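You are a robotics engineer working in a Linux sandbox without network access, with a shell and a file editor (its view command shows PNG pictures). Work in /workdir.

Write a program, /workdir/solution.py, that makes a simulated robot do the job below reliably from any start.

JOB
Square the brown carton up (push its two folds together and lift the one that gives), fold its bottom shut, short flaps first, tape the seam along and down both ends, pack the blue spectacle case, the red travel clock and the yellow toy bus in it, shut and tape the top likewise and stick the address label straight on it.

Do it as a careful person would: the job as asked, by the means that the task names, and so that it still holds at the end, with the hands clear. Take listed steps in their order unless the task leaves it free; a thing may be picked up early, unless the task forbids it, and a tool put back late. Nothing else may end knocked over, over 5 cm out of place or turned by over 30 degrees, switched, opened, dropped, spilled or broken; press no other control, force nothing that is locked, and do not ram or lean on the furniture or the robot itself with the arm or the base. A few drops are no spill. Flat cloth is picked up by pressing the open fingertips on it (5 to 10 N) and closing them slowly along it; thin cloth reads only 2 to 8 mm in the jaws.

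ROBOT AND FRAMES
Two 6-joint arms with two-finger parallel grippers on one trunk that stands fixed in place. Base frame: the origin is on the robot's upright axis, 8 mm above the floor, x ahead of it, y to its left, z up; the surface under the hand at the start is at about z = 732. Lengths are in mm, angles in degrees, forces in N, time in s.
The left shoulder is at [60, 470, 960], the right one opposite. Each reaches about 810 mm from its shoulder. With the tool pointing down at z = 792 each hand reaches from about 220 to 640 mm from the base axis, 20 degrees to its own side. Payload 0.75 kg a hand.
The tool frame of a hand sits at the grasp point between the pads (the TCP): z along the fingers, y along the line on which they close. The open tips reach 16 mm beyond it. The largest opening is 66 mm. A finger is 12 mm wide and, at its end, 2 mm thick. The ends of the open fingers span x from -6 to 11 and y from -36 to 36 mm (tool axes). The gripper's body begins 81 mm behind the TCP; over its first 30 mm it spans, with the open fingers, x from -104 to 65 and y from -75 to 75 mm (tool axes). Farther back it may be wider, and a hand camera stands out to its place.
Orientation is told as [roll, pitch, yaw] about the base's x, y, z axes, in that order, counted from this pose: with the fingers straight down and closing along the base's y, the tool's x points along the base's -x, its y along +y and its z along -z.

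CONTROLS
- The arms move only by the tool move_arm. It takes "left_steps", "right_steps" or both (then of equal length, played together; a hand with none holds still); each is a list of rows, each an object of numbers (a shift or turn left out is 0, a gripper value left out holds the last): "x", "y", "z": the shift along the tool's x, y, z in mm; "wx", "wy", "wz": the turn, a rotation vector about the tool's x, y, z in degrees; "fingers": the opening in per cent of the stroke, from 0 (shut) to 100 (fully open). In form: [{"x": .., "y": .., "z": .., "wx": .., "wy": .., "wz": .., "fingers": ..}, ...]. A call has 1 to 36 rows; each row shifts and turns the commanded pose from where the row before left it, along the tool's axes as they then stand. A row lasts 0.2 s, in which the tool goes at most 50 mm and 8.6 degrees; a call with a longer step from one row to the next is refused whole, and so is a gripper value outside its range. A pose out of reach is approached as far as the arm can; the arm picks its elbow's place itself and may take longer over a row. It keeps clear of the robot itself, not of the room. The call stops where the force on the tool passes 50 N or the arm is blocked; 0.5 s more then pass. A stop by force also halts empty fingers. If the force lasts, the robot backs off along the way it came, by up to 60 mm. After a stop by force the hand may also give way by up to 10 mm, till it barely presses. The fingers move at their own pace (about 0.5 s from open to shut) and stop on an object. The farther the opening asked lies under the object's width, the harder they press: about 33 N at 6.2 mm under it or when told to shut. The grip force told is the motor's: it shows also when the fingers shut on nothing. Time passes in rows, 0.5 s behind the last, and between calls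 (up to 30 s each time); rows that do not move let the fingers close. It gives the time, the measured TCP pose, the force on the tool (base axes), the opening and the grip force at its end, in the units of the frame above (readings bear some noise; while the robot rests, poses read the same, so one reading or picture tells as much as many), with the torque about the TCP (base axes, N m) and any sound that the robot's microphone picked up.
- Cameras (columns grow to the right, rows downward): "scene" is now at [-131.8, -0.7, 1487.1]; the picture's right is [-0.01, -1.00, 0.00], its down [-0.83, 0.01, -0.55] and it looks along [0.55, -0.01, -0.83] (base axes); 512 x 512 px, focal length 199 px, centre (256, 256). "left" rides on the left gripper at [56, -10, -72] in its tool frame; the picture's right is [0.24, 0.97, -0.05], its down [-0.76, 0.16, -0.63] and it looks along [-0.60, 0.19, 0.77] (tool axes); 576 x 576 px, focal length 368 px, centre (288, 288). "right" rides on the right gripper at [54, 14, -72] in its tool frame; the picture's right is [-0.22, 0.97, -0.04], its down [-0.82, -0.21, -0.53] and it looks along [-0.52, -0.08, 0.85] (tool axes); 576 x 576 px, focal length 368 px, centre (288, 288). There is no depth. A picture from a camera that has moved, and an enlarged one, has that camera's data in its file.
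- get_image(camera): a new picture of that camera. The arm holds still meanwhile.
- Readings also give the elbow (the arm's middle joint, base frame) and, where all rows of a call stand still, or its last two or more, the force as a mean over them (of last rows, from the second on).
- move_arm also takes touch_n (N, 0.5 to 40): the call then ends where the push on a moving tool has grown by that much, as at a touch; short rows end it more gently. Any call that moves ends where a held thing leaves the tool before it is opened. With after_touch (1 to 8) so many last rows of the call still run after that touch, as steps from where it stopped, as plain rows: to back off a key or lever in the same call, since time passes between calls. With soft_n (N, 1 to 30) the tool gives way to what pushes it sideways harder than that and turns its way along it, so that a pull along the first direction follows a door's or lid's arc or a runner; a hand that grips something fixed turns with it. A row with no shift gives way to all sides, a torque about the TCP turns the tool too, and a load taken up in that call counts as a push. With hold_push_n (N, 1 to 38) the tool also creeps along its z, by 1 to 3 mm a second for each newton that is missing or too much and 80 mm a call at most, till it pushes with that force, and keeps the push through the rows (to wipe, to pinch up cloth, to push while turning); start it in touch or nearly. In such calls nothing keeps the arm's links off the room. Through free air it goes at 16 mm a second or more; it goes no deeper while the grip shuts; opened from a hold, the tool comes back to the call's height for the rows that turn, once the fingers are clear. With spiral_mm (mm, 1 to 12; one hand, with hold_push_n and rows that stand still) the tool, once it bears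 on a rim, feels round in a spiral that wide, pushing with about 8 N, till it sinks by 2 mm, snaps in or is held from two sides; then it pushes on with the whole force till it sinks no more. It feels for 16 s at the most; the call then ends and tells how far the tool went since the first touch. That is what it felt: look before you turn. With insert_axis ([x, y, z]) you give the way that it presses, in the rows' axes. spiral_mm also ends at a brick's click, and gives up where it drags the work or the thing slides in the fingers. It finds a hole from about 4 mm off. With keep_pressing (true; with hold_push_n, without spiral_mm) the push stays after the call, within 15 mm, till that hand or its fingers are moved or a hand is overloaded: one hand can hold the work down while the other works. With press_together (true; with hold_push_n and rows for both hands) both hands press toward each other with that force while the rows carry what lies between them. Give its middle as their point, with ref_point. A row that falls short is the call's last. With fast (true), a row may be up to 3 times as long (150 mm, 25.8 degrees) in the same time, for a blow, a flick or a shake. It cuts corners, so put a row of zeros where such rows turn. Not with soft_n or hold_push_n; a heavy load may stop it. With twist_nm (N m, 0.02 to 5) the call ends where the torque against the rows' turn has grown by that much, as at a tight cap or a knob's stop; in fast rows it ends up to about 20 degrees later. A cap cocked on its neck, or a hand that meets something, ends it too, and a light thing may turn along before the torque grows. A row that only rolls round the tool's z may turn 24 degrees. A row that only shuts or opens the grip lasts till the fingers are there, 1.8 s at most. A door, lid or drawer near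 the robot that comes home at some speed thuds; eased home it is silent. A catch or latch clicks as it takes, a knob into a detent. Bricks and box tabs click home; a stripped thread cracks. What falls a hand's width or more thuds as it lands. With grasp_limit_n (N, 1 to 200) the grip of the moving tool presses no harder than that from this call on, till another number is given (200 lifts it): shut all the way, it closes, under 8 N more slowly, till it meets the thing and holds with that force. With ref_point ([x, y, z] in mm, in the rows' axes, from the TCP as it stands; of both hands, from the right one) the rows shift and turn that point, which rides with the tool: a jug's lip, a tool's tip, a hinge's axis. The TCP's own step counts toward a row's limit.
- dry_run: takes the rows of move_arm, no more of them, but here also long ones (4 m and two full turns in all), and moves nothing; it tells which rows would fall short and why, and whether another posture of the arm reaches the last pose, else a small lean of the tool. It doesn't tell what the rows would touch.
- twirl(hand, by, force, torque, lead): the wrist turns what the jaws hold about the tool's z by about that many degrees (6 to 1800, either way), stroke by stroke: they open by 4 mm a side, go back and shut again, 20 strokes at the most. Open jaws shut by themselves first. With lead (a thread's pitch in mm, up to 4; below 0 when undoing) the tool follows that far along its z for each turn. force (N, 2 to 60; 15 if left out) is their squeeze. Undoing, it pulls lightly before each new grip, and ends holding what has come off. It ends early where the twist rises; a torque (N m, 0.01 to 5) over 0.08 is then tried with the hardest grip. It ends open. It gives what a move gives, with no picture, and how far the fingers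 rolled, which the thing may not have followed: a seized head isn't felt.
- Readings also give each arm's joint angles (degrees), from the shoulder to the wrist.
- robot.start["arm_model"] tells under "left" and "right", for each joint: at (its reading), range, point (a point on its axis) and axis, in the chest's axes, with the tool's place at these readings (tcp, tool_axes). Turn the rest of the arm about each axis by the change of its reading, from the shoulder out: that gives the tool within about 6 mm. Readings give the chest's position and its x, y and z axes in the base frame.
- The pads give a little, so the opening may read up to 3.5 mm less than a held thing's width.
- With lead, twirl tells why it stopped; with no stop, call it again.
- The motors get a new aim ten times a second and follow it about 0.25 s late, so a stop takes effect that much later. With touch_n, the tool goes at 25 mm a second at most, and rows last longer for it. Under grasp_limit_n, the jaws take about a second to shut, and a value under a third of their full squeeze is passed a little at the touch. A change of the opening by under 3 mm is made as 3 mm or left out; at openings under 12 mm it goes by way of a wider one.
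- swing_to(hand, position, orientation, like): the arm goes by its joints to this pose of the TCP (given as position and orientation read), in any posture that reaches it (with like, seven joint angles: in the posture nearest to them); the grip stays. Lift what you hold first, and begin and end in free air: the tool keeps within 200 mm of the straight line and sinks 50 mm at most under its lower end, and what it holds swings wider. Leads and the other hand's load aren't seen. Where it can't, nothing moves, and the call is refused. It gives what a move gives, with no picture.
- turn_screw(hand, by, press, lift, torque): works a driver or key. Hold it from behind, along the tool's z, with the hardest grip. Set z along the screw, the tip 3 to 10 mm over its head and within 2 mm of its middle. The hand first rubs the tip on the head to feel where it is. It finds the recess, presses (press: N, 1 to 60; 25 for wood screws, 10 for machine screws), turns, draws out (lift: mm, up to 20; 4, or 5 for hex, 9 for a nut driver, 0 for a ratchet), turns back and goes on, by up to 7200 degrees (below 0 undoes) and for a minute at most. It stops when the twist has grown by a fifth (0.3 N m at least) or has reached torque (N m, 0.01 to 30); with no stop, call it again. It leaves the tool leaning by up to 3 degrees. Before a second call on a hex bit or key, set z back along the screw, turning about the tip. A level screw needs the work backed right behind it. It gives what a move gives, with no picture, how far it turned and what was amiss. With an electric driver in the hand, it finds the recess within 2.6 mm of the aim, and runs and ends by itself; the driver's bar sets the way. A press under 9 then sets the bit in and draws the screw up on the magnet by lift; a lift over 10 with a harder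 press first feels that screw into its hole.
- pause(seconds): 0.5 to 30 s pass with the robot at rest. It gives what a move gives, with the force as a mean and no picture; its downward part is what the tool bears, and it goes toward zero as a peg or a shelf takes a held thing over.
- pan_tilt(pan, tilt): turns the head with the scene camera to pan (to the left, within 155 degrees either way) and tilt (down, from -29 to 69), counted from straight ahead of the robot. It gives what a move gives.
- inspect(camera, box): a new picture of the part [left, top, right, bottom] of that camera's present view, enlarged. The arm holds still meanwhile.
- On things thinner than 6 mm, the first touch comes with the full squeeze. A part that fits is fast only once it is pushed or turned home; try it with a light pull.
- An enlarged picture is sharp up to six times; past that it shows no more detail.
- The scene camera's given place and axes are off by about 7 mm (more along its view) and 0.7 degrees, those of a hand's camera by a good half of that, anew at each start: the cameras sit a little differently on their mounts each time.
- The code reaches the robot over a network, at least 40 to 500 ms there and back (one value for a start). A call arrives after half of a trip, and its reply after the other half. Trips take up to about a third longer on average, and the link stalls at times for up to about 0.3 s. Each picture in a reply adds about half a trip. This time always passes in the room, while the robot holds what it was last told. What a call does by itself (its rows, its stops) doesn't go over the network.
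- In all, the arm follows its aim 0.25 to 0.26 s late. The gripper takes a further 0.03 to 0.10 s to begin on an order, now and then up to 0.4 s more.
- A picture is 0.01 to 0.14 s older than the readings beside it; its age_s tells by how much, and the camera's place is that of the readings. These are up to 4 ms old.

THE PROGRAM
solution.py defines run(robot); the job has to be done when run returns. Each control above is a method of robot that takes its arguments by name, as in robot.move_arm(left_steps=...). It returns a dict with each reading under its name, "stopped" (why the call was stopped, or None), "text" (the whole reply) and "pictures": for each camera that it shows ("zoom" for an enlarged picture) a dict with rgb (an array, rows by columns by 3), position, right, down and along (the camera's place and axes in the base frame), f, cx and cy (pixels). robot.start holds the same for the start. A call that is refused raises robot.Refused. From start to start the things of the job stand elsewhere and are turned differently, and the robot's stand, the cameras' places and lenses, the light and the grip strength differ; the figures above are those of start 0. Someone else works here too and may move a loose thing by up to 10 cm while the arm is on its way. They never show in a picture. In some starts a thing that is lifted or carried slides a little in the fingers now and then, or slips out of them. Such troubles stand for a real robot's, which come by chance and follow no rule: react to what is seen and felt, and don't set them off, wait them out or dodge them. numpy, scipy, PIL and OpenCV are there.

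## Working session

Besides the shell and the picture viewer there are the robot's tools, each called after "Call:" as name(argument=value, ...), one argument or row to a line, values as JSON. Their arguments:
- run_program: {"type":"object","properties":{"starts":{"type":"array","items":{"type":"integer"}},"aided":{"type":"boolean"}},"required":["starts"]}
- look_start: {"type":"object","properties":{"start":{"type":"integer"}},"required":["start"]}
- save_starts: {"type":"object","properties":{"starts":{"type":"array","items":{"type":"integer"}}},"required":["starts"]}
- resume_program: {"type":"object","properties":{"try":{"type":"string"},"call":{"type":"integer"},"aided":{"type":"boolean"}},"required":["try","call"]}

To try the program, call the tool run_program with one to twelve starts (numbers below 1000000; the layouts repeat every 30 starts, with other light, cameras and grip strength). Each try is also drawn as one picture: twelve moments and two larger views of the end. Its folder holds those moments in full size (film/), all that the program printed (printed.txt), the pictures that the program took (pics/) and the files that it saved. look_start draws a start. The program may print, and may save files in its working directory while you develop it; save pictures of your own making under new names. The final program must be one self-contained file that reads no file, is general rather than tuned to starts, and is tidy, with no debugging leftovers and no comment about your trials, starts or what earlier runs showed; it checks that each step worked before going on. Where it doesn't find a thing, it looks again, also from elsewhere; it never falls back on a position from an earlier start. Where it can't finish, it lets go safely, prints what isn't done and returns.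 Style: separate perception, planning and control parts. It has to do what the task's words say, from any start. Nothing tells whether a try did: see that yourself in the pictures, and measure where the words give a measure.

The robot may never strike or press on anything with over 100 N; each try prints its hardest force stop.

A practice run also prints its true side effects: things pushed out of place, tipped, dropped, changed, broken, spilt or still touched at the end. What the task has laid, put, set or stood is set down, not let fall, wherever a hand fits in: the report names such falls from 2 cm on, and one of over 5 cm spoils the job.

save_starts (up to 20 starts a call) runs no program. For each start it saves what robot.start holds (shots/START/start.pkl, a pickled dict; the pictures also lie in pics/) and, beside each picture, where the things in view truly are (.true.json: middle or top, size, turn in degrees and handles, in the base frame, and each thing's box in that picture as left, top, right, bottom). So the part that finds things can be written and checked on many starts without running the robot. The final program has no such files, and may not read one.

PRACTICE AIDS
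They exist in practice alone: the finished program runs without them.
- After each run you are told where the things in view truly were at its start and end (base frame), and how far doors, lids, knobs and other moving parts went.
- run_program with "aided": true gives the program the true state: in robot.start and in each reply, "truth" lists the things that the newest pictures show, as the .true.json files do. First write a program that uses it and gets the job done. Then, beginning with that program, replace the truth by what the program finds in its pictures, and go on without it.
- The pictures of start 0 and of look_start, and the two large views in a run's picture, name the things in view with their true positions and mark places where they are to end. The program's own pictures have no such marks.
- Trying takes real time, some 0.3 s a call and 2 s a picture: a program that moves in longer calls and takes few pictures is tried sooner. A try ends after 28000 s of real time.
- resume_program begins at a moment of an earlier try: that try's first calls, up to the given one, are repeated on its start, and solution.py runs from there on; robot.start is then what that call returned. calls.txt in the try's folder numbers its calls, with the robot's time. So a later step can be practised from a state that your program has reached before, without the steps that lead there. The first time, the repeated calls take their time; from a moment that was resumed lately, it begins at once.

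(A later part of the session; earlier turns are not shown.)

View /workdir/tmp/m.png

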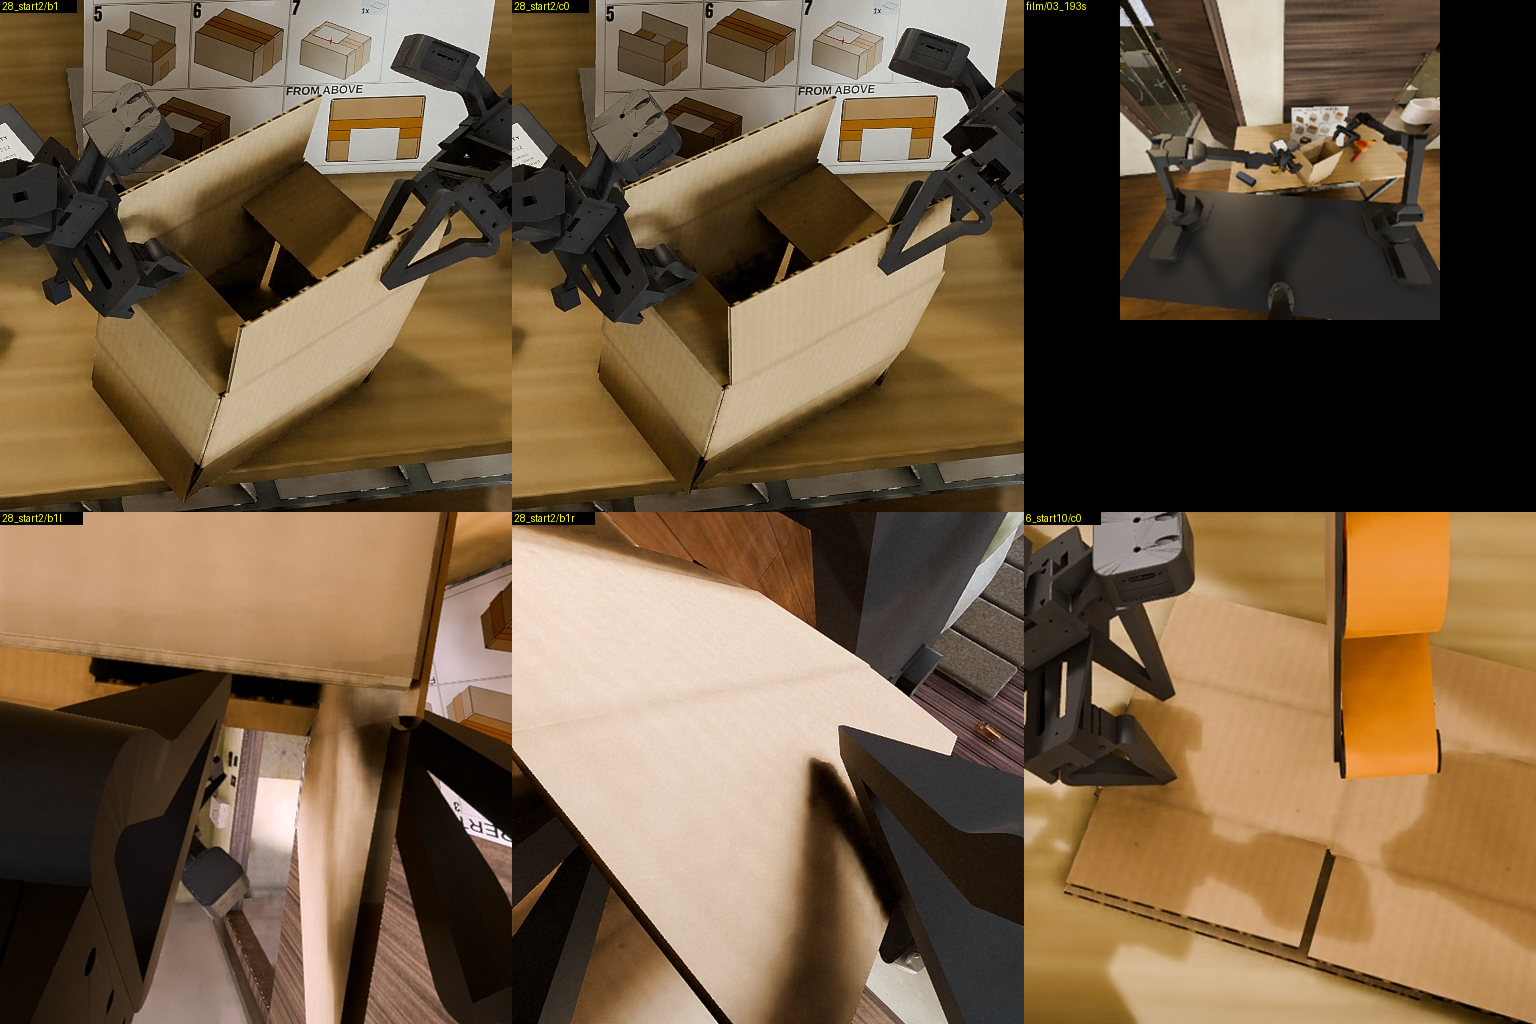

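```bash
cd /workdir; cat dev/e6.py; cat runs/019_start2/printed.txt | cut -c1-260; tail -5 runs/018_start2/calls.txt | cut -c1-200; tail -3 runs/019_start2/calls.txt | cut -c1-200
```

```text
def run(robot):
    b=Bot(robot); z0=731
    b.snap('scene','s0'); b.snap('left','l0'); b.snap('right','r0')
    def state(tag,z=True):
        b.snap('left',tag+'l'); b.snap('right',tag+'r')
        if z: b.zoom([400,-160,z0+150],200,tag)
        print(tag,b.r['clock'],cart(b),f1(b.force('left')),f1(b.force('right')))
    C=(np.array(b.T['brown carton']['centre'])+b.T['brown carton back wall']['centre'])/2; C[2]=z0+168
    ex,ey=Rz(b.T['brown carton']['yaw'])[:,:2].T
    RL=frame(-up+0.6*ex+0.1*ey,x=-ey); RR=frame(-up-0.2*ex+0.2*ey,x=-ey)
    def at(s,th,r,off=0):
        R=RL if s<0 else RR
        return (tcp(C+s*ex*(105-r*sn(th)+(6+off)*cs(th))+up*(r*cs(th)+(4+off)*sn(th))+15*ey,R),R,0)
    A=at(-1,40,55,15); B=at(1,40,55,15)
    b.move(left=A,right=B)
    b.settle('left',*A[:2]); b.settle('right',*B[:2])
    o={h:b.cmd[h][0]-b.meas(h)[0] for h in SIDE}
    def arc(L):
        b.move(left=[(at(-1,*a)[0]+o['left'],) for a in L],right=[(at(1,*a)[0]+o['right'],) for a in L],step=8,hold=2)
    arc([(65,55),(80,55),(95,55),(115,55)]); state('b1')
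    arc([(80,55),(65,55),(40,55,10)]); state('b2',0)
    arc([(65,55),(80,55),(95,55),(115,55),(135,55)]); state('b3')
    arc([(150,55)]); state('b4')
    arc([(115,55),(80,55),(65,55),(40,55,10)]); state('b5')
b1 237.3 {'lbf': 105.1, 'rbf': 112.7, 'bw': 91.3, 'rtf': -1.3, 'ltf': 0.8, 'ftf': 0.7, 'btf': 1.1} [340.0, -217.0, 852.0] -58.0 90 [0.6, -0.7, 4.0] [2.0, -0.8, 4.2]
b2 243.1 {'lbf': 59.0, 'rbf': 63.6, 'bw': 89.5, 'rtf': -1.3, 'ltf': 0.8, 'ftf': 0.7, 'btf': 1.0} [335.0, -216.0, 852.0] -60.0 90 [3.1, -3.8, 0.2] [-0.5, -0.4, -1.3]
b3 248.7 {'lbf': 124.5, 'rbf': 129.6, 'bw': 90.2, 'rtf': -1.3, 'ltf': 0.8, 'ftf': 0.7, 'btf': 1.0} [334.0, -215.0, 852.0] -60.0 90 [2.2, -6.5, 5.4] [0.0, 1.0, 2.5]
b4 252.3 {'lbf': 126.4, 'rbf': 143.9, 'bw': 91.3, 'rtf': -1.3, 'ltf': 0.8, 'ftf': 0.7, 'btf': 1.2} [331.0, -209.0, 854.0] -60.0 90 [4.7, -9.5, 7.2] [-2.2, 3.2, 4.8]
b5 259.0 {'lbf': 74.6, 'rbf': 84.0, 'bw': 91.3, 'rtf': -1.3, 'ltf': 0.8, 'ftf': 0.7, 'btf': 1.0} [329.0, -211.0, 852.0] -63.0 90 [3.4, -4.4, 0.2] [-0.2, -0.4, -1.2]
144 213.2 s get_image
145 213.9 s inspect
146 225.0 s pause
147 225.4 s get_image
148 226.0 s get_image
173 259.3 s get_image
174 260.0 s get_image
175 260.7 s inspect
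```

```bash
cd /workdir; cat > dev/e13.py <<'EOF'
def run(robot):
    b=Bot(robot); z0=731
    b.snap('scene','s0'); b.snap('left','l0'); b.snap('right','r0')
    def state(tag,z=True):
        b.snap('left',tag+'l'); b.snap('right',tag+'r')
        if z: b.zoom([400,-160,z0+170],200,tag)
        print(tag,[b.T[f'brown carton {n} bottom flap']['now'] for n in ('left','right','back','front')],b.T['brown carton back wall']['now'],np.round((b.T['brown carton']['centre']-C)@E+[0,72,47]),*[b.T['brown carton'][k] for k in ('yaw','tilt')],*[np.round(b.force(h)@E) for h in SIDE],*[(b.r[h+'_gripper_width'],b.r[h+'_gripper_force']) for h in SIDE])
    C=(np.array(b.T['brown carton']['centre'])+b.T['brown carton back wall']['centre'])/2; C[2]=z0+168
    E=Rz(b.T['brown carton']['yaw']); ex,ey=E[:,:2].T
    RR={'left':frame(-up+0.3*ex,x=-ey),'right':frame(-up,x=-ey)}
    def at(h,depth,w,gap=4):
        R=RR[h]; s=-SIDE[h]; yy=R[:,1]*np.sign(R[:,1]@ex)*-s
        inner=C+s*ex*(108.5+gap-w*abs(yy@ex))-up*depth+10*ey
        return (inner-yy*w/2-16*R[:,2],R,w)
    b.move(**{h:(b.cmd[h][0]+up*30,) for h in SIDE})
    b.move(**{h:at(h,-55,66,8) for h in SIDE})
    def path(L,**k):
        o={h:((b.cmd[h][0]-b.meas(h)[0])*[1,1,0]+oz[h]*up,b.cmd[h][1]@b.meas(h)[1].T) for h in SIDE}
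        b.move(**{h:[(at(h,*a)[0]+o[h][0],o[h][1]@at(h,*a)[1],at(h,*a)[2]) for a in L] for h in SIDE},step=6,turn=5,hold=2,**k)
    oz={h:(b.cmd[h][0]-b.meas(h)[0])[2] for h in SIDE}
    path([(-42,66,8)])
    oz={h:(b.cmd[h][0]-b.meas(h)[0])[2] for h in SIDE}
    state('a0',0)
    path([(27,66,8)]); state('a1')
    path([(27,58,6),(27,50,4),(27,40,2),(27,30,0)]); state('a2',0)
    path([(27,20,0)]); state('a3',0)
    path([(27,13,0)]); state('a4',0)
    path([(27,0,-4)]); state('a5')
    path([(27,30,5),(27,60,8),(-45,60,8)]); state('a6')
EOF
cat dev/base.py dev/e13.py > solution.py; python3 dev/fake.py 2 "{'brown carton':{'centre':[329,-211,852],'yaw':-63},'brown carton back wall':{'centre':[457,-146,852]}}"
```

```text
!! unreachable 4 line 197 left [361.0, -94.8, 959.5] []
!! unreachable 5 line 202 left [361.1, -94.6, 955.3] []
!! unreachable 5 line 202 left [361.2, -94.4, 951.1] []
!! unreachable 5 line 202 left [361.3, -94.2, 946.8] []
!! unreachable 5 line 202 left [361.3, -94.2, 946.8] []
!! unreachable 5 line 202 left [361.3, -94.2, 946.8] []
Traceback (most recent call last):
  File "/workdir/dev/fake.py", line 39, in <module>
    runpy.run_path('/workdir/solution.py')['run'](Fake(int(sys.argv[1]),eval(sys.argv[2]) if len(sys.argv)>2 else {}))
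    ~~~~~~~~~~~~~~~~~~~~~~~~~~~~~~~~~~~~~~~~~~~~~^^^^^^^^^^^^^^^^^^^^^^^^^^^^^^^^^^^^^^^^^^^^^^^^^^^^^^^^^^^^^^^^^^^^^
  File "/workdir/solution.py", line 204, in run
    state('a0',0)
    ~~~~~^^^^^^^^
  File "/workdir/solution.py", line 188, in state
    print(tag,[b.T[f'brown carton {n} bottom flap']['now'] for n in ('left','right','back','front')],b.T['brown carton back wall']['now'],np.round((b.T['brown carton']['centre']-C)@E+[0,72,47]),*[b.T['brown carton'][k] for k in ('yaw','tilt')],*[np.round(b.force(h)@E) for h in SIDE],*[(b.r[h+'_gripper_width'],b.r[h+'_gripper_force']) for h in SIDE])
               ~~~^^^^^^^^^^^^^^^^^^^^^^^^^^^^^^^^^
KeyError: 'brown carton right bottom flap'
```

Call:
resume_program(
  try="019_start2",
  call=175,
  aided=true,
)

```text
start 2: the program ran to its end; ended at 295 s after 29 calls; force stops 0; side effects: none; picture: runs/031_start2/film.png
truly, at the start (base frame, mm): brown carton middle [417.0, -183.0, 732.0], turned -78.0 degrees; blue spectacle case middle [318.0, 267.0, 749.0], turned 62.0 degrees; brown carton inside top [374.0, -192.0, 804.0], turned -78.0 degrees; red travel clock middle [546.0, 268.0, 744.0], turned 137.0 degrees; yellow toy bus middle [423.0, 77.0, 749.0], turned -21.0 degrees; address label middle [584.0, 51.0, 806.0], turned -57.0 degrees; brown carton left bottom flap middle [329.0, -166.0, 739.0], turned to 0.0 degrees (shut 90.0, open 0.0); brown carton left wall middle [410.0, -149.0, 739.0], turned to 2.0 degrees (shut 90.0, open 0.0); brown carton front bottom flap middle [333.0, -201.0, 732.0], turned to 0.0 degrees (shut 90.0, open 0.0); brown carton left top flap middle [491.0, -131.0, 739.0], turned to 0.0 degrees (shut 90.0, open 0.0); brown carton front top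 flap middle [502.0, -165.0, 732.0], turned to 0.0 degrees (shut 90.0, open 0.0); brown carton back bottom flap middle [362.0, -338.0, 741.0], turned to 0.0 degrees (shut 90.0, open 0.0); brown carton back wall middle [446.0, -320.0, 741.0], turned to 178.0 degrees (shut 90.0, open 0.0); brown carton back top flap middle [531.0, -302.0, 741.0], turned to 0.0 degrees (shut 90.0, open 0.0); label feeder middle [606.0, 65.0, 768.0], turned -57.0 degrees
truly, at the end (base frame, mm): brown carton middle [323.0, -213.0, 852.0], turned -66.0 degrees; blue spectacle case middle [318.0, 267.0, 749.0], turned 62.0 degrees; brown carton inside top [388.0, -184.0, 897.0], turned -66.0 degrees; red travel clock middle [546.0, 268.0, 744.0], turned 137.0 degrees; yellow toy bus middle [423.0, 77.0, 749.0], turned -21.0 degrees; address label middle [584.0, 51.0, 806.0], turned -57.0 degrees; brown carton left bottom flap middle [359.0, -118.0, 890.0], turned to 104.0 degrees (shut 90.0, open 0.0); brown carton right bottom flap middle [418.0, -250.0, 890.0], turned to 103.5 degrees (shut 90.0, open 0.0); brown carton left wall middle [345.0, -87.0, 852.0], turned to 89.8 degrees (shut 90.0, open 0.0); brown carton right wall middle [432.0, -282.0, 852.0], turned to 89.8 degrees (shut 90.0, open 0.0); brown carton back bottom flap middle [454.0, -155.0, 938.0], turned to -0.5 degrees (shut 90.0, open 0.0); brown carton front bottom flap middle [323.0, -213.0, 938.0], turned to 0.2 degrees (shut 90.0, open 0.0); brown carton back wall middle [454.0, -155.0, 852.0], turned to 90.2 degrees (shut 90.0, open 0.0); brown carton left top flap middle [345.0, -87.0, 770.0], turned to 0.8 degrees (shut 90.0, open 0.0); brown carton right top flap middle [432.0, -283.0, 770.0], turned to -1.3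 degrees (shut 90.0, open 0.0); brown carton back top flap middle [454.0, -155.0, 766.0], turned to 0.2 degrees (shut 90.0, open 0.0)
truly, parts that move: brown carton left bottom flap turns from 90 (shut) to 0 (open) degrees: 0 at the start, 0 to 172 on the way, 104 at the end; brown carton left wall turns from 90 (shut) to 0 (open) degrees: 2 at the start, 2 to 91 on the way, 89.8 at the end; brown carton front bottom flap turns from 90 (shut) to 0 (open) degrees: 0 at the start, 0 to 0.2 on the way, 0.2 at the end; brown carton left top flap turns from 90 (shut) to 0 (open) degrees: 0 at the start, 0 to 0.8 on the way, 0.8 at the end; brown carton front top flap turns from 90 (shut) to 0 (open) degrees: 0 at the start, 0 to 0 on the way, 0 at the end; brown carton back bottom flap turns from 90 (shut) to 0 (open) degrees: 0 at the start, -0.5 to 0 on the way, -0.5 at the end; brown carton back wall turns from 90 (shut) to 0 (open) degrees: 178 at the start, 89 to 178 on the way, 90.2 at the end; brown carton back top flap turns from 90 (shut) to 0 (open) degrees: 0 at the start, 0 to 1.3 on the way, 0.2 at the end
   >>  ['left hand out of reach, approached as far as the arm can: row 3 (row 3: the arm is stretched; short by 6.0 mm and 1.0 degrees)']
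a0 [74.6, 84.0, -0.1, 0.2] 91.3 [-1.  0.  0.] -63.0 90 [-2. -0. -1.] [ 0. -1.  1.] (66.1, 0.2) (66.1, 0.0)
a1 [110.9, 122.4, -0.1, 0.2] 91.4 [1. 0. 0.] -63.0 90 [-5. -0.  1.] [ 0. -0.  2.] (66.1, 0.2) (66.1, 0.1)
a2 [150.5, 144.4, -0.1, 0.2] 90.0 [-1. -3.  0.] -64.0 90 [ 8.  0. -1.] [-2.  2.  1.] (28.6, 2.3) (29.3, 2.1)
   >> stopped in row 5 (right hand): the held thing left the tool; []
a3 [161.4, 156.3, -0.1, 0.2] 89.0 [ 0. -2.  2.] -65.0 90 [ 1.  0. -1.] [-1. -1.  1.] (19.3, 1.5) (19.6, 0.8)
a4 [172.0, 171.0, -0.1, 0.2] 90.1 [4. 1. 3.] -63.0 89 [ 1. -1. 11.] [-1. -0.  4.] (10.6, 23.5) (12.1, 1.6)
a5 [172.0, 172.0, -0.5, 0.2] 90.2 [ 3. -1.  3.] -63.0 90 [12.  0.  6.] [-5.  2.  8.] (10.6, 23.6) (9.9, 29.3)
a6 [104.0, 103.5, -0.5, 0.2] 90.2 [-2. -6.  0.] -66.0 90 [-4. -0. -1.] [-0. -1. -0.] (59.8, 0.0) (60.1, 0.1)
```

```bash
cd /workdir
ls runs/003_start10 runs/004_start10 runs/005_start10 runs/006_start10 runs/007_start0 runs/015_start10 runs/016_start10| grep -v pkl | tr '\n' ' '; tail -2 runs/031_start2/calls.txt
```

```text
runs/003_start10: a_scene.png calls.txt film film.png pics printed.txt solution.py  runs/004_start10: a.png c0.png c1.png calls.txt cart.png f0.png f1.png f2.png feed.png film film.png g0.png g1.png g2.png g3.png g5.png gun.png leaf.png leaf1.png leaf2.png pics printed.txt solution.py  runs/005_start10: calls.txt film film.png h0.png h1.png h2.png h3.png h4.png h5.png pics printed.txt s0.png solution.py  runs/006_start10: calls.txt film film.png pics printed.txt s0.png solution.py  runs/007_start0: a0.png a0r.png a1.png a1r.png a2.png a2r.png b0.png b0r.png b1.png b1r.png b2.png b2r.png c0.png c0r.png c1.png c1r.png c2.png c2r.png c3.png c3r.png c4.png c4r.png c5.png c5r.png c9.png c9r.png calls.txt film film.png pics printed.txt s0.png solution.py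  runs/015_start10: a0.png a0r.png a1.png a1r.png b0.png b0r.png b1.png b1r.png b2.png b2r.png c0.png c0r.png c1.png c1r.png c2.png c2r.png c3.png c3r.png c4.png c4r.png calls.txt film film.png pics printed.txt r0.png r1.png r2.png s0.png solution.py  runs/016_start10: a0l.png a1l.png b0l.png b1l.png b2l.png c0.png c0l.png c1.png c1l.png calls.txt film film.png pics printed.txt r2.png s0.png solution.py 203 294.4 s get_image
204 295.1 s inspect
```

```bash
cd /workdir; python3 dev/mont.py 3 512 runs/004_start10/leaf1.png runs/004_start10/leaf2.png runs/004_start10/g1.png runs/005_start10/h1.png runs/016_start10/a1l.png runs/016_start10/r2.png
```

```text
(no output)
```

View /workdir/tmp/m.png

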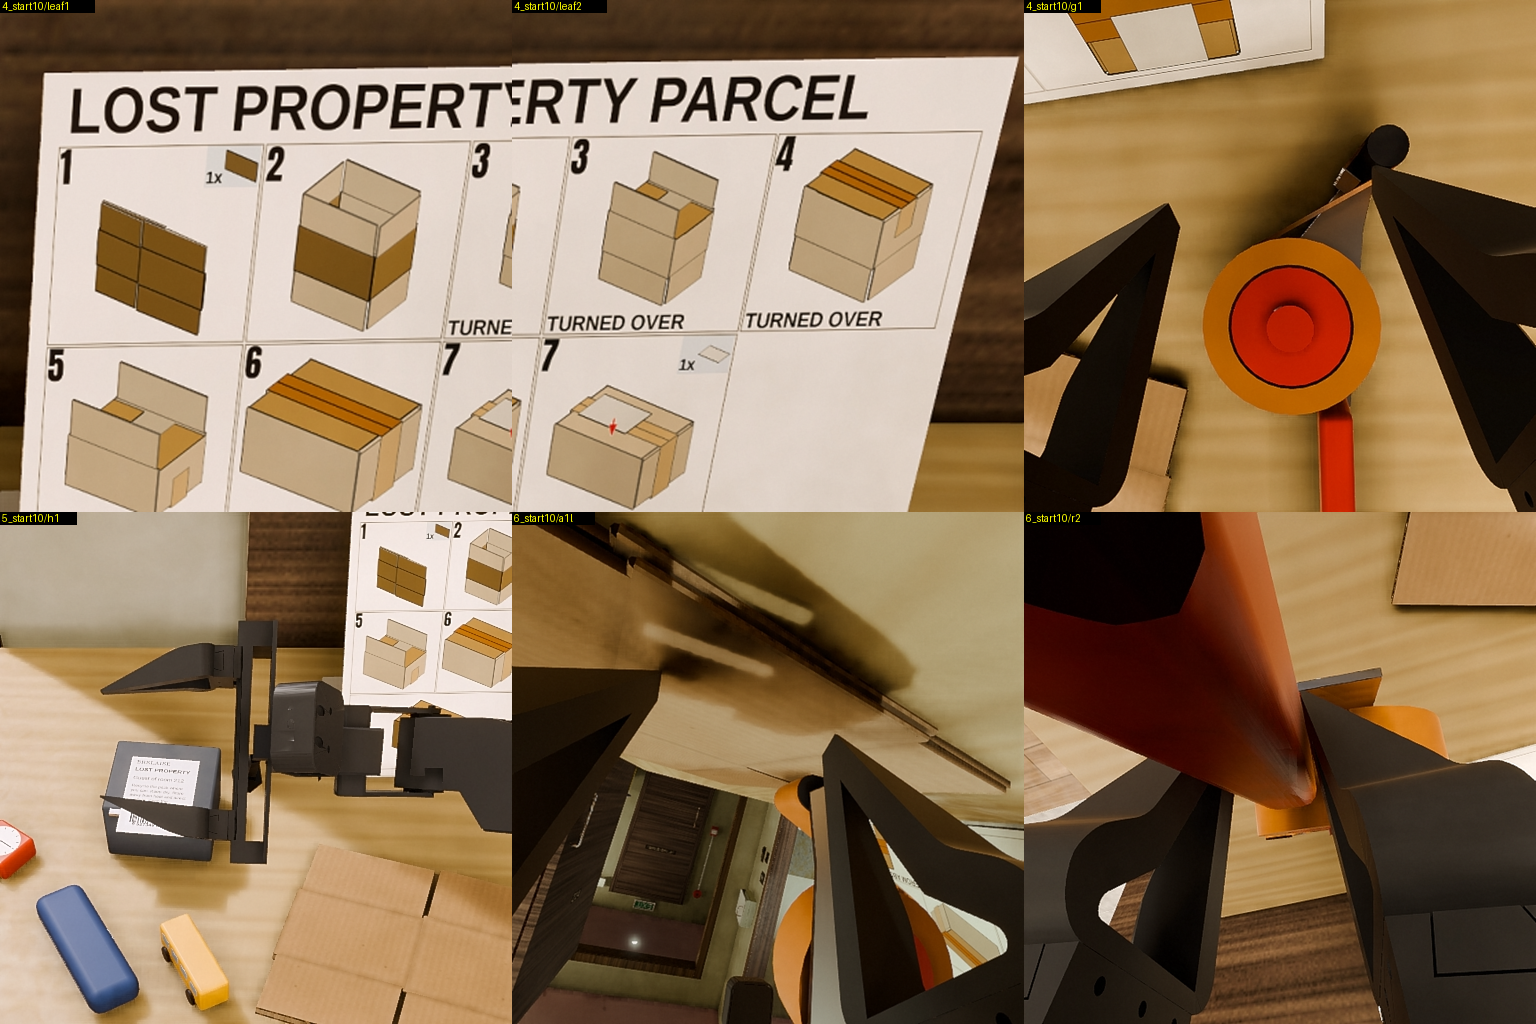

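```bash
cd /workdir; python3 dev/mont.py 3 512 runs/004_start10/g0.png runs/004_start10/g2.png runs/004_start10/g3.png runs/004_start10/g5.png runs/004_start10/gun.png runs/015_start10/c2.png
```

```text
(no output)
```

View /workdir/tmp/m.png

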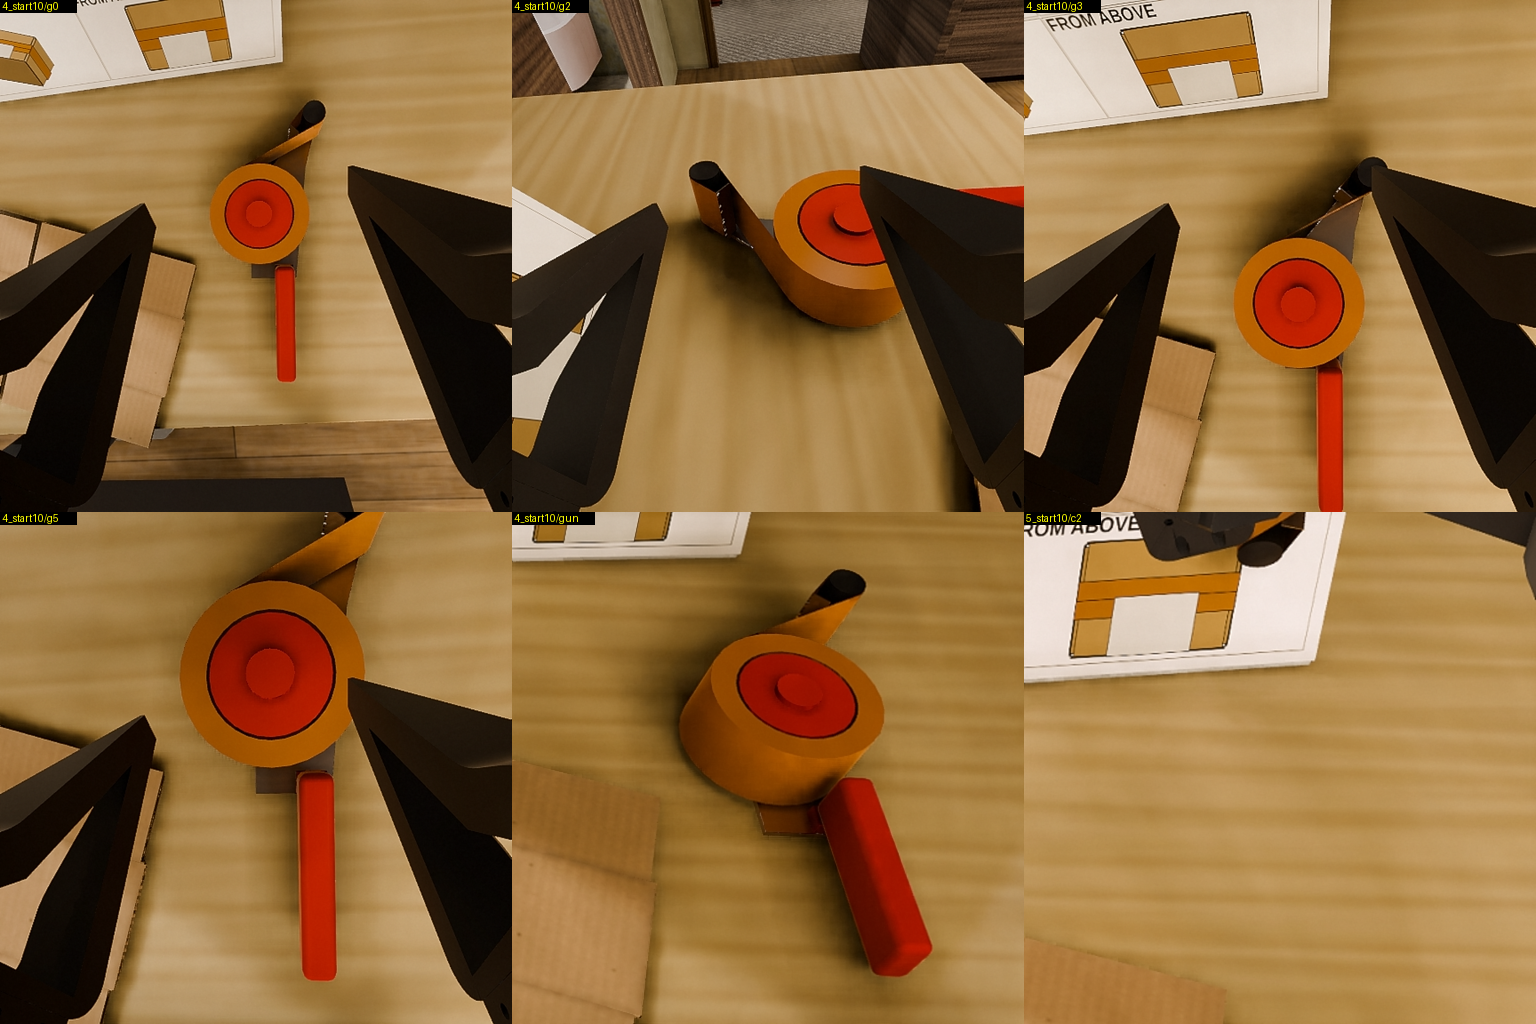

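```bash
cd /workdir; cat > dev/e14.py <<'EOF'
def run(robot):
    b=Bot(robot); z0=731
    b.snap('scene','s0'); b.snap('left','l0'); b.snap('right','r0')
    def state(tag,z=True):
        b.snap('left',tag+'l'); b.snap('right',tag+'r')
        if z: b.zoom([400,-160,z0+170],200,tag)
        print(tag,[b.T.get(f'brown carton {n} bottom flap',{}).get('now') for n in ('left','right','back','front')],b.T['brown carton back wall']['now'],np.round((b.T['brown carton']['centre']-C)@E+[0,72,50]),*[b.T['brown carton'][k] for k in ('yaw','tilt')],*[np.round(b.force(h)@E) for h in SIDE])
    C=np.array([388,-184,z0+171.]); E=Rz(-66); ex,ey=E[:,:2].T
    RR={'left':frame(-up+0.8*ex-0.15*ey,x=-up),'right':frame(-up-0.5*ex+0.15*ey,x=-up)}
    RR={h:frame(R[:,2],y=ey*np.sign(R[:,1]@ey)) for h,R in RR.items()}
    def at(h,th,r=48,off=0,dz=0):
        R=RR[h]; s=SIDE[h]
        return (tcp(C-s*8*ex+s*ey*(70-r*sn(th)+(8+off)*cs(th))+up*(dz+r*cs(th)+(7+off)*sn(th)),R),R,0)
    b.move(**{h:(b.cmd[h][0]+up*50-SIDE[h]*ex*60,) for h in SIDE})
    for h in SIDE: b.swing(h,*at(h,0,48,25,60)[:2])
    b.move(**{h:at(h,0,48,25) for h in SIDE})
    o={h:(b.cmd[h][0]-b.meas(h)[0],b.cmd[h][1]@b.meas(h)[1].T) for h in SIDE}
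    def path(L,**k):
        b.move(**{h:[(at(h,*a)[0]+o[h][0],o[h][1]@at(h,*a)[1],0) for a in L] for h in SIDE},step=8,turn=5,hold=2,**k)
    path([(0,),(15,),(30,),(45,)]); state('a0',0)
    path([(60,),(75,),(90,),(100,)]); state('a1')
    path([(70,),(50,),(30,48,10),(20,48,10,40)]); state('a2')
    g=b.T['red tape gun'] if 'red tape gun' in b.T else None
    print(g)
    b.swing('right',[400,-520,1000],frame(-up,x=[-1,0,0])); b.snap('right','g0'); b.snap('scene','s1')
    print(b.T.get('red tape gun'))
    RL=frame(-up+0.8*ex,x=-up); L=C-45*ex
    b.go('left',tcp(L+75*up,RL),RL,66); b.go('left',tcp(L+60*up,RL),RL,66); b.settle('left',tcp(L+60*up,RL),RL)
    b.by('left',-58*up,step=8,hold=2); state('b0')
EOF
cat dev/base.py dev/e14.py > solution.py; python3 dev/fake.py 2
```

```text
!! unreachable 4 line 196 left [476.5, -125.0, 1022.4] []
!! unreachable 6 line 197 left [476.5, -125.0, 992.4] []
!! unreachable 6 line 197 left [476.5, -125.0, 962.4] []
!! unreachable 7 line 201 left [470.8, -127.5, 962.4] []
!! unreachable 7 line 201 left [465.1, -130.1, 962.4] []
!! unreachable 7 line 201 left [459.4, -132.6, 962.4] []
!! unreachable 7 line 201 left [453.7, -135.1, 962.4] []
!! unreachable 7 line 201 left [447.9, -137.7, 962.5] []
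!! unreachable 7 line 201 left [442.1, -140.3, 962.6] []
!! unreachable 7 line 201 left [436.4, -142.8, 961.0] []
!! unreachable 7 line 201 left [430.8, -145.3, 959.5] []
!! unreachable 7 line 201 left [425.6, -147.6, 956.4] []
!! unreachable 7 line 201 left [420.5, -149.9, 953.3] []
!! unreachable 7 line 201 left [420.5, -149.9, 953.3] []
!! unreachable 7 line 201 left [420.5, -149.9, 953.3] []
!! unreachable 10 line 202 left [416.3, -151.8, 948.9] []
!! unreachable 10 line 202 left [412.0, -153.7, 944.5] []
!! unreachable 10 line 202 left [409.0, -155.0, 939.0] []
!! unreachable 10 line 202 left [405.9, -156.4, 933.6] []
!! unreachable 10 line 202 left [404.2, -157.2, 927.5] []
!! jump 10 line 202 left [49.  3. 84. -0. 95. 49.] [ 58.  67.  13.  13.  63. -12.]
!! unreachable 14 line 203 left [404.8, -156.9, 925.2] []
!! unreachable 14 line 203 left [406.2, -156.3, 931.3] []
!! unreachable 14 line 203 left [407.7, -155.6, 937.4] []
!! unreachable 14 line 203 left [410.9, -154.2, 941.8] []
!! unreachable 14 line 203 left [414.2, -152.7, 946.2] []
!! unreachable 14 line 203 left [417.5, -151.3, 950.6] []
!! unreachable 14 line 203 left [422.8, -148.9, 954.1] []
!! unreachable 14 line 203 left [428.1, -146.5, 957.6] []
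!! unreachable 14 line 203 left [433.4, -144.2, 961.0] []
!! unreachable 14 line 203 left [438.7, -141.8, 964.5] []
!! unreachable 14 line 203 left [440.0, -141.2, 971.3] []
!! unreachable 14 line 203 left [441.4, -140.6, 978.1] []
!! unreachable 14 line 203 left [442.7, -140.0, 984.9] []
!! unreachable 14 line 203 left [444.1, -139.4, 991.7] []
!! unreachable 14 line 203 left [445.5, -138.8, 998.5] []
!! unreachable 14 line 203 left [446.8, -138.2, 1005.3] []
!! unreachable 14 line 203 left [446.8, -138.2, 1005.3] []
!! unreachable 14 line 203 left [446.8, -138.2, 1005.3] []
!! unreachable 21 line 209 left [419.8, -136.7, 1000.1] []
```

Call:
resume_program(
  try="031_start2",
  call=204,
  aided=true,
)

```text
start 2: the program crashed; ended at 299 s after 5 calls; force stops 0; side effects: none; picture: runs/032_start2/film.png
truly, at the start (base frame, mm): brown carton middle [417.0, -183.0, 732.0], turned -78.0 degrees; blue spectacle case middle [318.0, 267.0, 749.0], turned 62.0 degrees; brown carton inside top [374.0, -192.0, 804.0], turned -78.0 degrees; red travel clock middle [546.0, 268.0, 744.0], turned 137.0 degrees; yellow toy bus middle [423.0, 77.0, 749.0], turned -21.0 degrees; address label middle [584.0, 51.0, 806.0], turned -57.0 degrees; brown carton left bottom flap middle [329.0, -166.0, 739.0], turned to 0.0 degrees (shut 90.0, open 0.0); brown carton left wall middle [410.0, -149.0, 739.0], turned to 2.0 degrees (shut 90.0, open 0.0); brown carton front bottom flap middle [333.0, -201.0, 732.0], turned to 0.0 degrees (shut 90.0, open 0.0); brown carton left top flap middle [491.0, -131.0, 739.0], turned to 0.0 degrees (shut 90.0, open 0.0); brown carton front top flap middle [502.0, -165.0, 732.0], turned to 0.0 degrees (shut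 90.0, open 0.0); brown carton back bottom flap middle [362.0, -338.0, 741.0], turned to 0.0 degrees (shut 90.0, open 0.0); brown carton back wall middle [446.0, -320.0, 741.0], turned to 178.0 degrees (shut 90.0, open 0.0); brown carton back top flap middle [531.0, -302.0, 741.0], turned to 0.0 degrees (shut 90.0, open 0.0); label feeder middle [606.0, 65.0, 768.0], turned -57.0 degrees
truly, at the end (base frame, mm): brown carton middle [323.0, -213.0, 852.0], turned -66.0 degrees; blue spectacle case middle [318.0, 267.0, 749.0], turned 62.0 degrees; brown carton inside top [388.0, -184.0, 897.0], turned -66.0 degrees; red travel clock middle [546.0, 268.0, 744.0], turned 137.0 degrees; yellow toy bus middle [423.0, 77.0, 749.0], turned -21.0 degrees; address label middle [584.0, 51.0, 806.0], turned -57.0 degrees; brown carton left bottom flap middle [359.0, -118.0, 890.0], turned to 104.0 degrees (shut 90.0, open 0.0); brown carton right bottom flap middle [418.0, -250.0, 890.0], turned to 103.5 degrees (shut 90.0, open 0.0); brown carton left wall middle [345.0, -87.0, 852.0], turned to 89.8 degrees (shut 90.0, open 0.0); brown carton right wall middle [432.0, -282.0, 852.0], turned to 89.8 degrees (shut 90.0, open 0.0); brown carton back bottom flap middle [454.0, -155.0, 938.0], turned to -0.5 degrees (shut 90.0, open 0.0); brown carton front bottom flap middle [323.0, -213.0, 938.0], turned to 0.2 degrees (shut 90.0, open 0.0); brown carton left top flap middle [345.0, -87.0, 770.0], turned to 0.8 degrees (shut 90.0, open 0.0); brown carton back wall middle [454.0, -155.0, 852.0], turned to 90.2 degrees (shut 90.0, open 0.0); brown carton right top flap middle [432.0, -283.0, 770.0], turned to -1.3 degrees (shut 90.0, open 0.0); brown carton back top flap middle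 [454.0, -155.0, 766.0], turned to 0.2 degrees (shut 90.0, open 0.0)
truly, parts that move: brown carton left bottom flap turns from 90 (shut) to 0 (open) degrees: 0 at the start, 0 to 172 on the way, 104 at the end; brown carton left wall turns from 90 (shut) to 0 (open) degrees: 2 at the start, 2 to 91 on the way, 89.8 at the end; brown carton front bottom flap turns from 90 (shut) to 0 (open) degrees: 0 at the start, 0 to 0.2 on the way, 0.2 at the end; brown carton left top flap turns from 90 (shut) to 0 (open) degrees: 0 at the start, 0 to 0.8 on the way, 0.8 at the end; brown carton front top flap turns from 90 (shut) to 0 (open) degrees: 0 at the start, 0 to 0.7 on the way, 0.7 at the end; brown carton back bottom flap turns from 90 (shut) to 0 (open) degrees: 0 at the start, -0.5 to 0 on the way, -0.5 at the end; brown carton back wall turns from 90 (shut) to 0 (open) degrees: 178 at the start, 89 to 178 on the way, 90.2 at the end; brown carton back top flap turns from 90 (shut) to 0 (open) degrees: 0 at the start, 0 to 1.3 on the way, 0.2 at the end
Traceback (most recent call last):
  File "solution.py", line 196, in run
    for h in SIDE: b.swing(h,*at(h,0,48,25,60)[:2])
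                   ~~~~~~~^^^^^^^^^^^^^^^^^^^^^^^^^
  File "solution.py", line 100, in swing
    r = s.take(s.robot.swing_to(hand=h, position=[float(v) for v in p], orientation=[float(v) for v in rpy_from_R(R)], **kw))
               ~~~~~~~~~~~~~~~~^^^^^^^^^^^^^^^^^^^^^^^^^^^^^^^^^^^^^^^^^^^^^^^^^^^^^^^^^^^^^^^^^^^^^^^^^^^^^^^^^^^^^^^^^^^^^
Refused: it found no way there; nothing moved
```

View /workdir/tmp/maps.png

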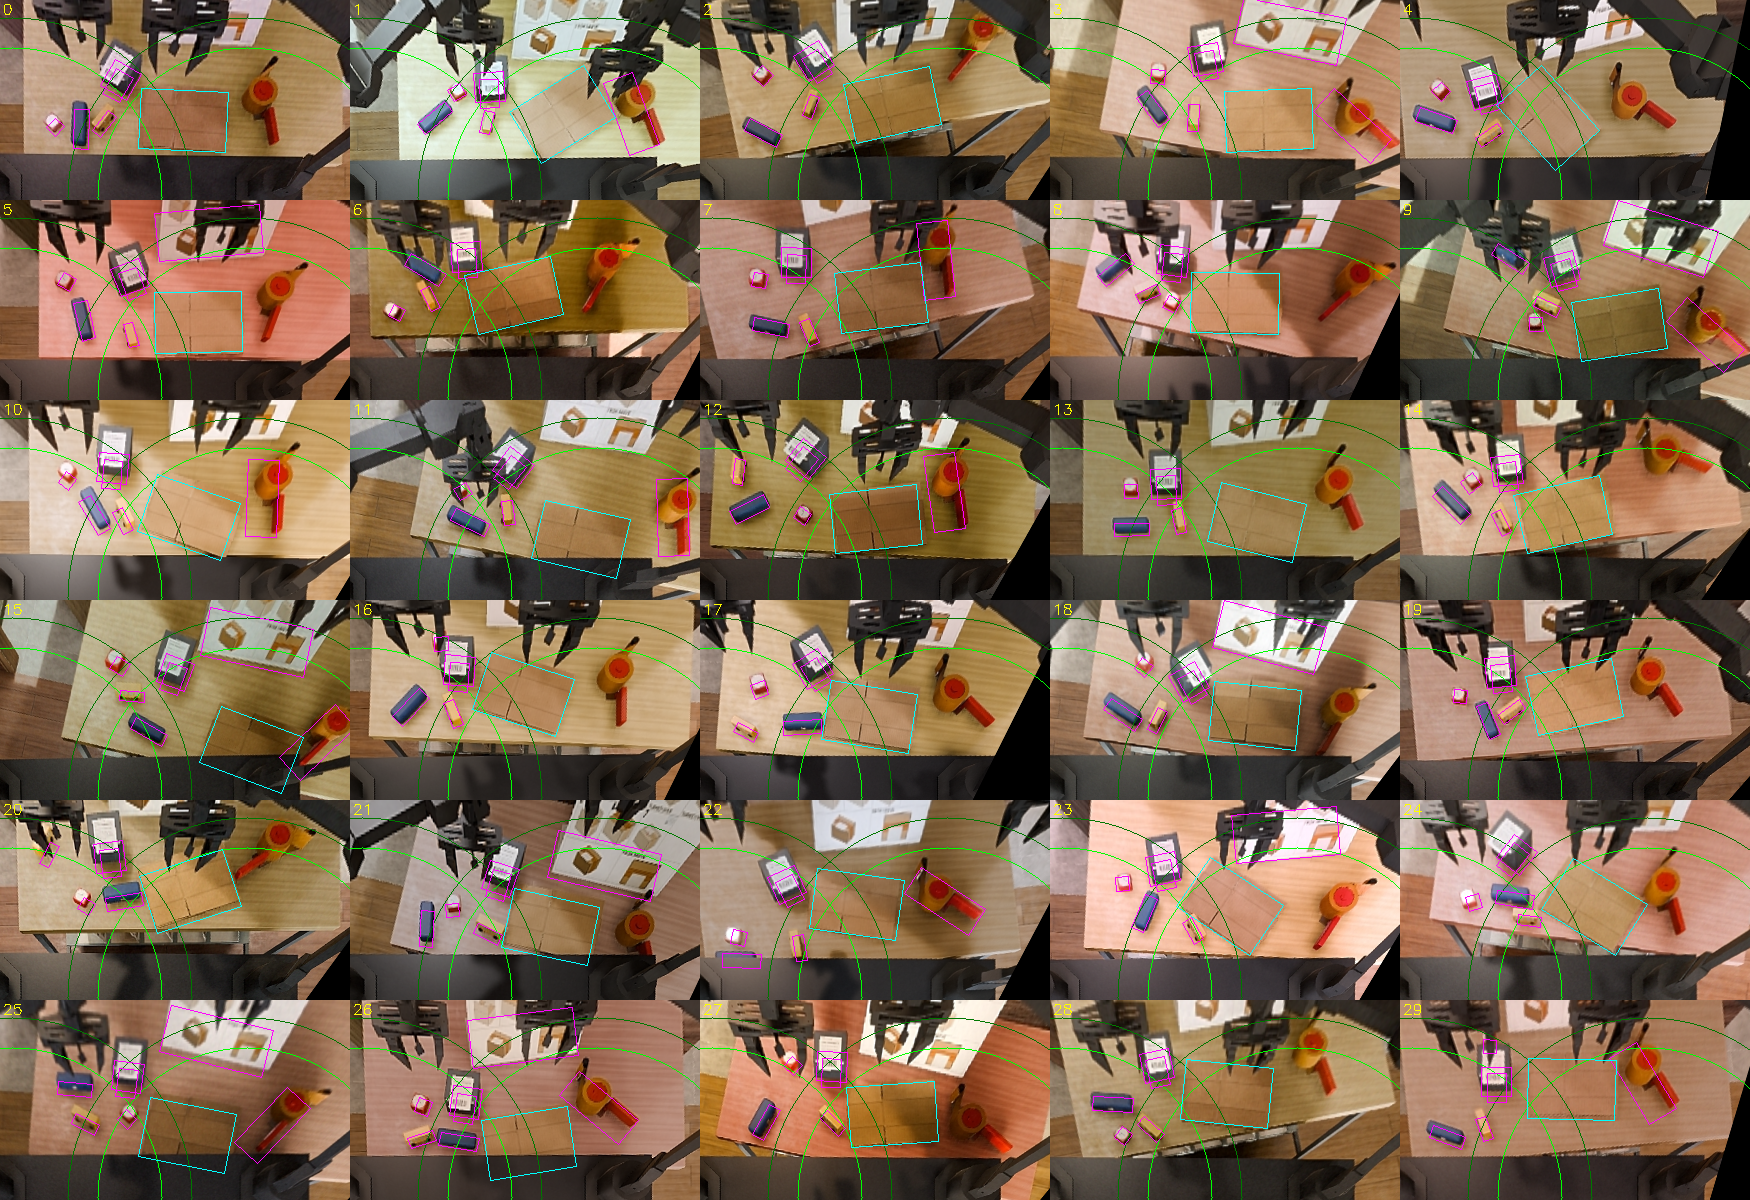

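```bash
cd /workdir; cat dev/maps.py
```

```text
import sys; sys.path.insert(0,'/workdir/dev')
from base import *
import cv2
def tr(st):
    T={}
    for c in ['scene','left','right']:
        for t in json.load(open(f'/workdir/shots/{st}/pics/000_{c}.true.json'))['things']: T[t['name']]=t
    if 'brown carton' not in T:
        i=T['brown carton inside']; z=i['top'][2]-73
        T['brown carton']={'centre':list(np.array([*i['top'][:2],z+2])+45*Rz(i['yaw'])[:,1]),'yaw':i['yaw'],'foot_top_z':[z,z+3],'size':[210,101,4]}
    return T
if __name__=='__main__':
  ims=[]
  for st in range(30):
    s=pickle.load(open(f'/workdir/shots/{st}/start.pkl','rb')); p=s['pictures']['scene']; T=tr(st); z0=T['brown carton']['foot_top_z'][0]
    k=4.0; W,H=350,200
    u,v=np.meshgrid(np.arange(W),np.arange(H)); P=np.stack([850-v*k,520-u*k,np.full(u.shape,z0)],-1)
    m=project(p,P).astype(np.float32); im=cv2.remap(p['rgb'],m[...,0],m[...,1],cv2.INTER_LINEAR).copy()
    px=lambda P:(int((520-P[1])/k),int((850-P[0])/k))
    for h in SIDE: cv2.circle(im,px(shoulder(h)),int(600/k),(0,255,0),1); cv2.circle(im,px(shoulder(h)),int(720/k),(0,120,0),1)
    def rect(c,sz,yaw,col):
        R=Rz(yaw)[:2,:2]; pts=[px(np.array(c[:2])+R@[a*sz[0]/2,b*sz[1]/2]) for a,b in((1,1),(1,-1),(-1,-1),(-1,1))]; cv2.polylines(im,[np.array(pts)],True,col,1)
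    for n,t in T.items():
        if 'size' in t and 'centre' in t and n!='brown carton': rect(t['centre'],t['size'],t['yaw'],(255,0,255))
    c=T['brown carton']; rect(np.array(c['centre'])+70*Rz(c['yaw'])[:,0],(350,241),c['yaw'],(0,255,255))
    cv2.putText(im,str(st),(2,14),0,0.5,(255,255,0),1); ims.append(im)
  Image.fromarray(np.vstack([np.hstack(ims[i*5:i*5+5]) for i in range(6)])).save('/workdir/tmp/maps.png')
```

```bash
cd /workdir; tail -9 runs/031_start2/calls.txt | cut -c1-60; python3 - <<'EOF'
s=open('dev/e14.py').read()
s=s.replace("""    C=np.array([388,-184,z0+171.]); E=Rz(-66); ex,ey=E[:,:2].T
""","""    C0=np.array([394,-182,z0+171.]); C=np.array([375,-100,z0+171.]); E=Rz(-50); ex,ey=E[:,:2].T
    b.move(**{h:(b.cmd[h][0]+up*15,) for h in SIDE})
    b.move(**{h:(C+Rz(13)@(b.cmd[h][0]-C0),Rz(13)@b.cmd[h][1]) for h in SIDE},step=12)
    b.move(**{h:(b.cmd[h][0]-up*13,) for h in SIDE},step=5); state('m0',0)
    b.move(**{h:[(b.cmd[h][0]+SIDE[h]*15*ex,None,50),(None,),(b.cmd[h][0]+SIDE[h]*15*ex+70*up,)] for h in SIDE},step=10); state('m1',0)
    C[:2]=((np.array(b.T['brown carton']['centre'])+b.T['brown carton back wall']['centre'])/2)[:2] if b.r['clock'] else C[:2]; E=Rz(b.T['brown carton']['yaw'] if b.r['clock'] else -50); ex,ey=E[:,:2].T; print(C,ex)
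""").replace("frame(-up+0.8*ex-0.15*ey,x=-up)","frame(-up+0.9*ex-0.3*ey,x=-up)")
open('dev/e14.py','w').write(s)
EOF
cat dev/base.py dev/e14.py > solution.py; python3 dev/fake.py 2 2>&1 | head
```

```text
196 284.9 s get_image
197 287.0 s move_arm
198 287.3 s get_image
199 288.0 s get_image
200 288.7 s inspect
201 293.4 s move_arm
202 293.7 s get_image
203 294.4 s get_image
204 295.1 s inspect
!! unreachable 11 line 200 right [316.5, -68.4, 1131.9] []
!! unreachable 11 line 200 right [329.4, -83.7, 1148.5] []
```

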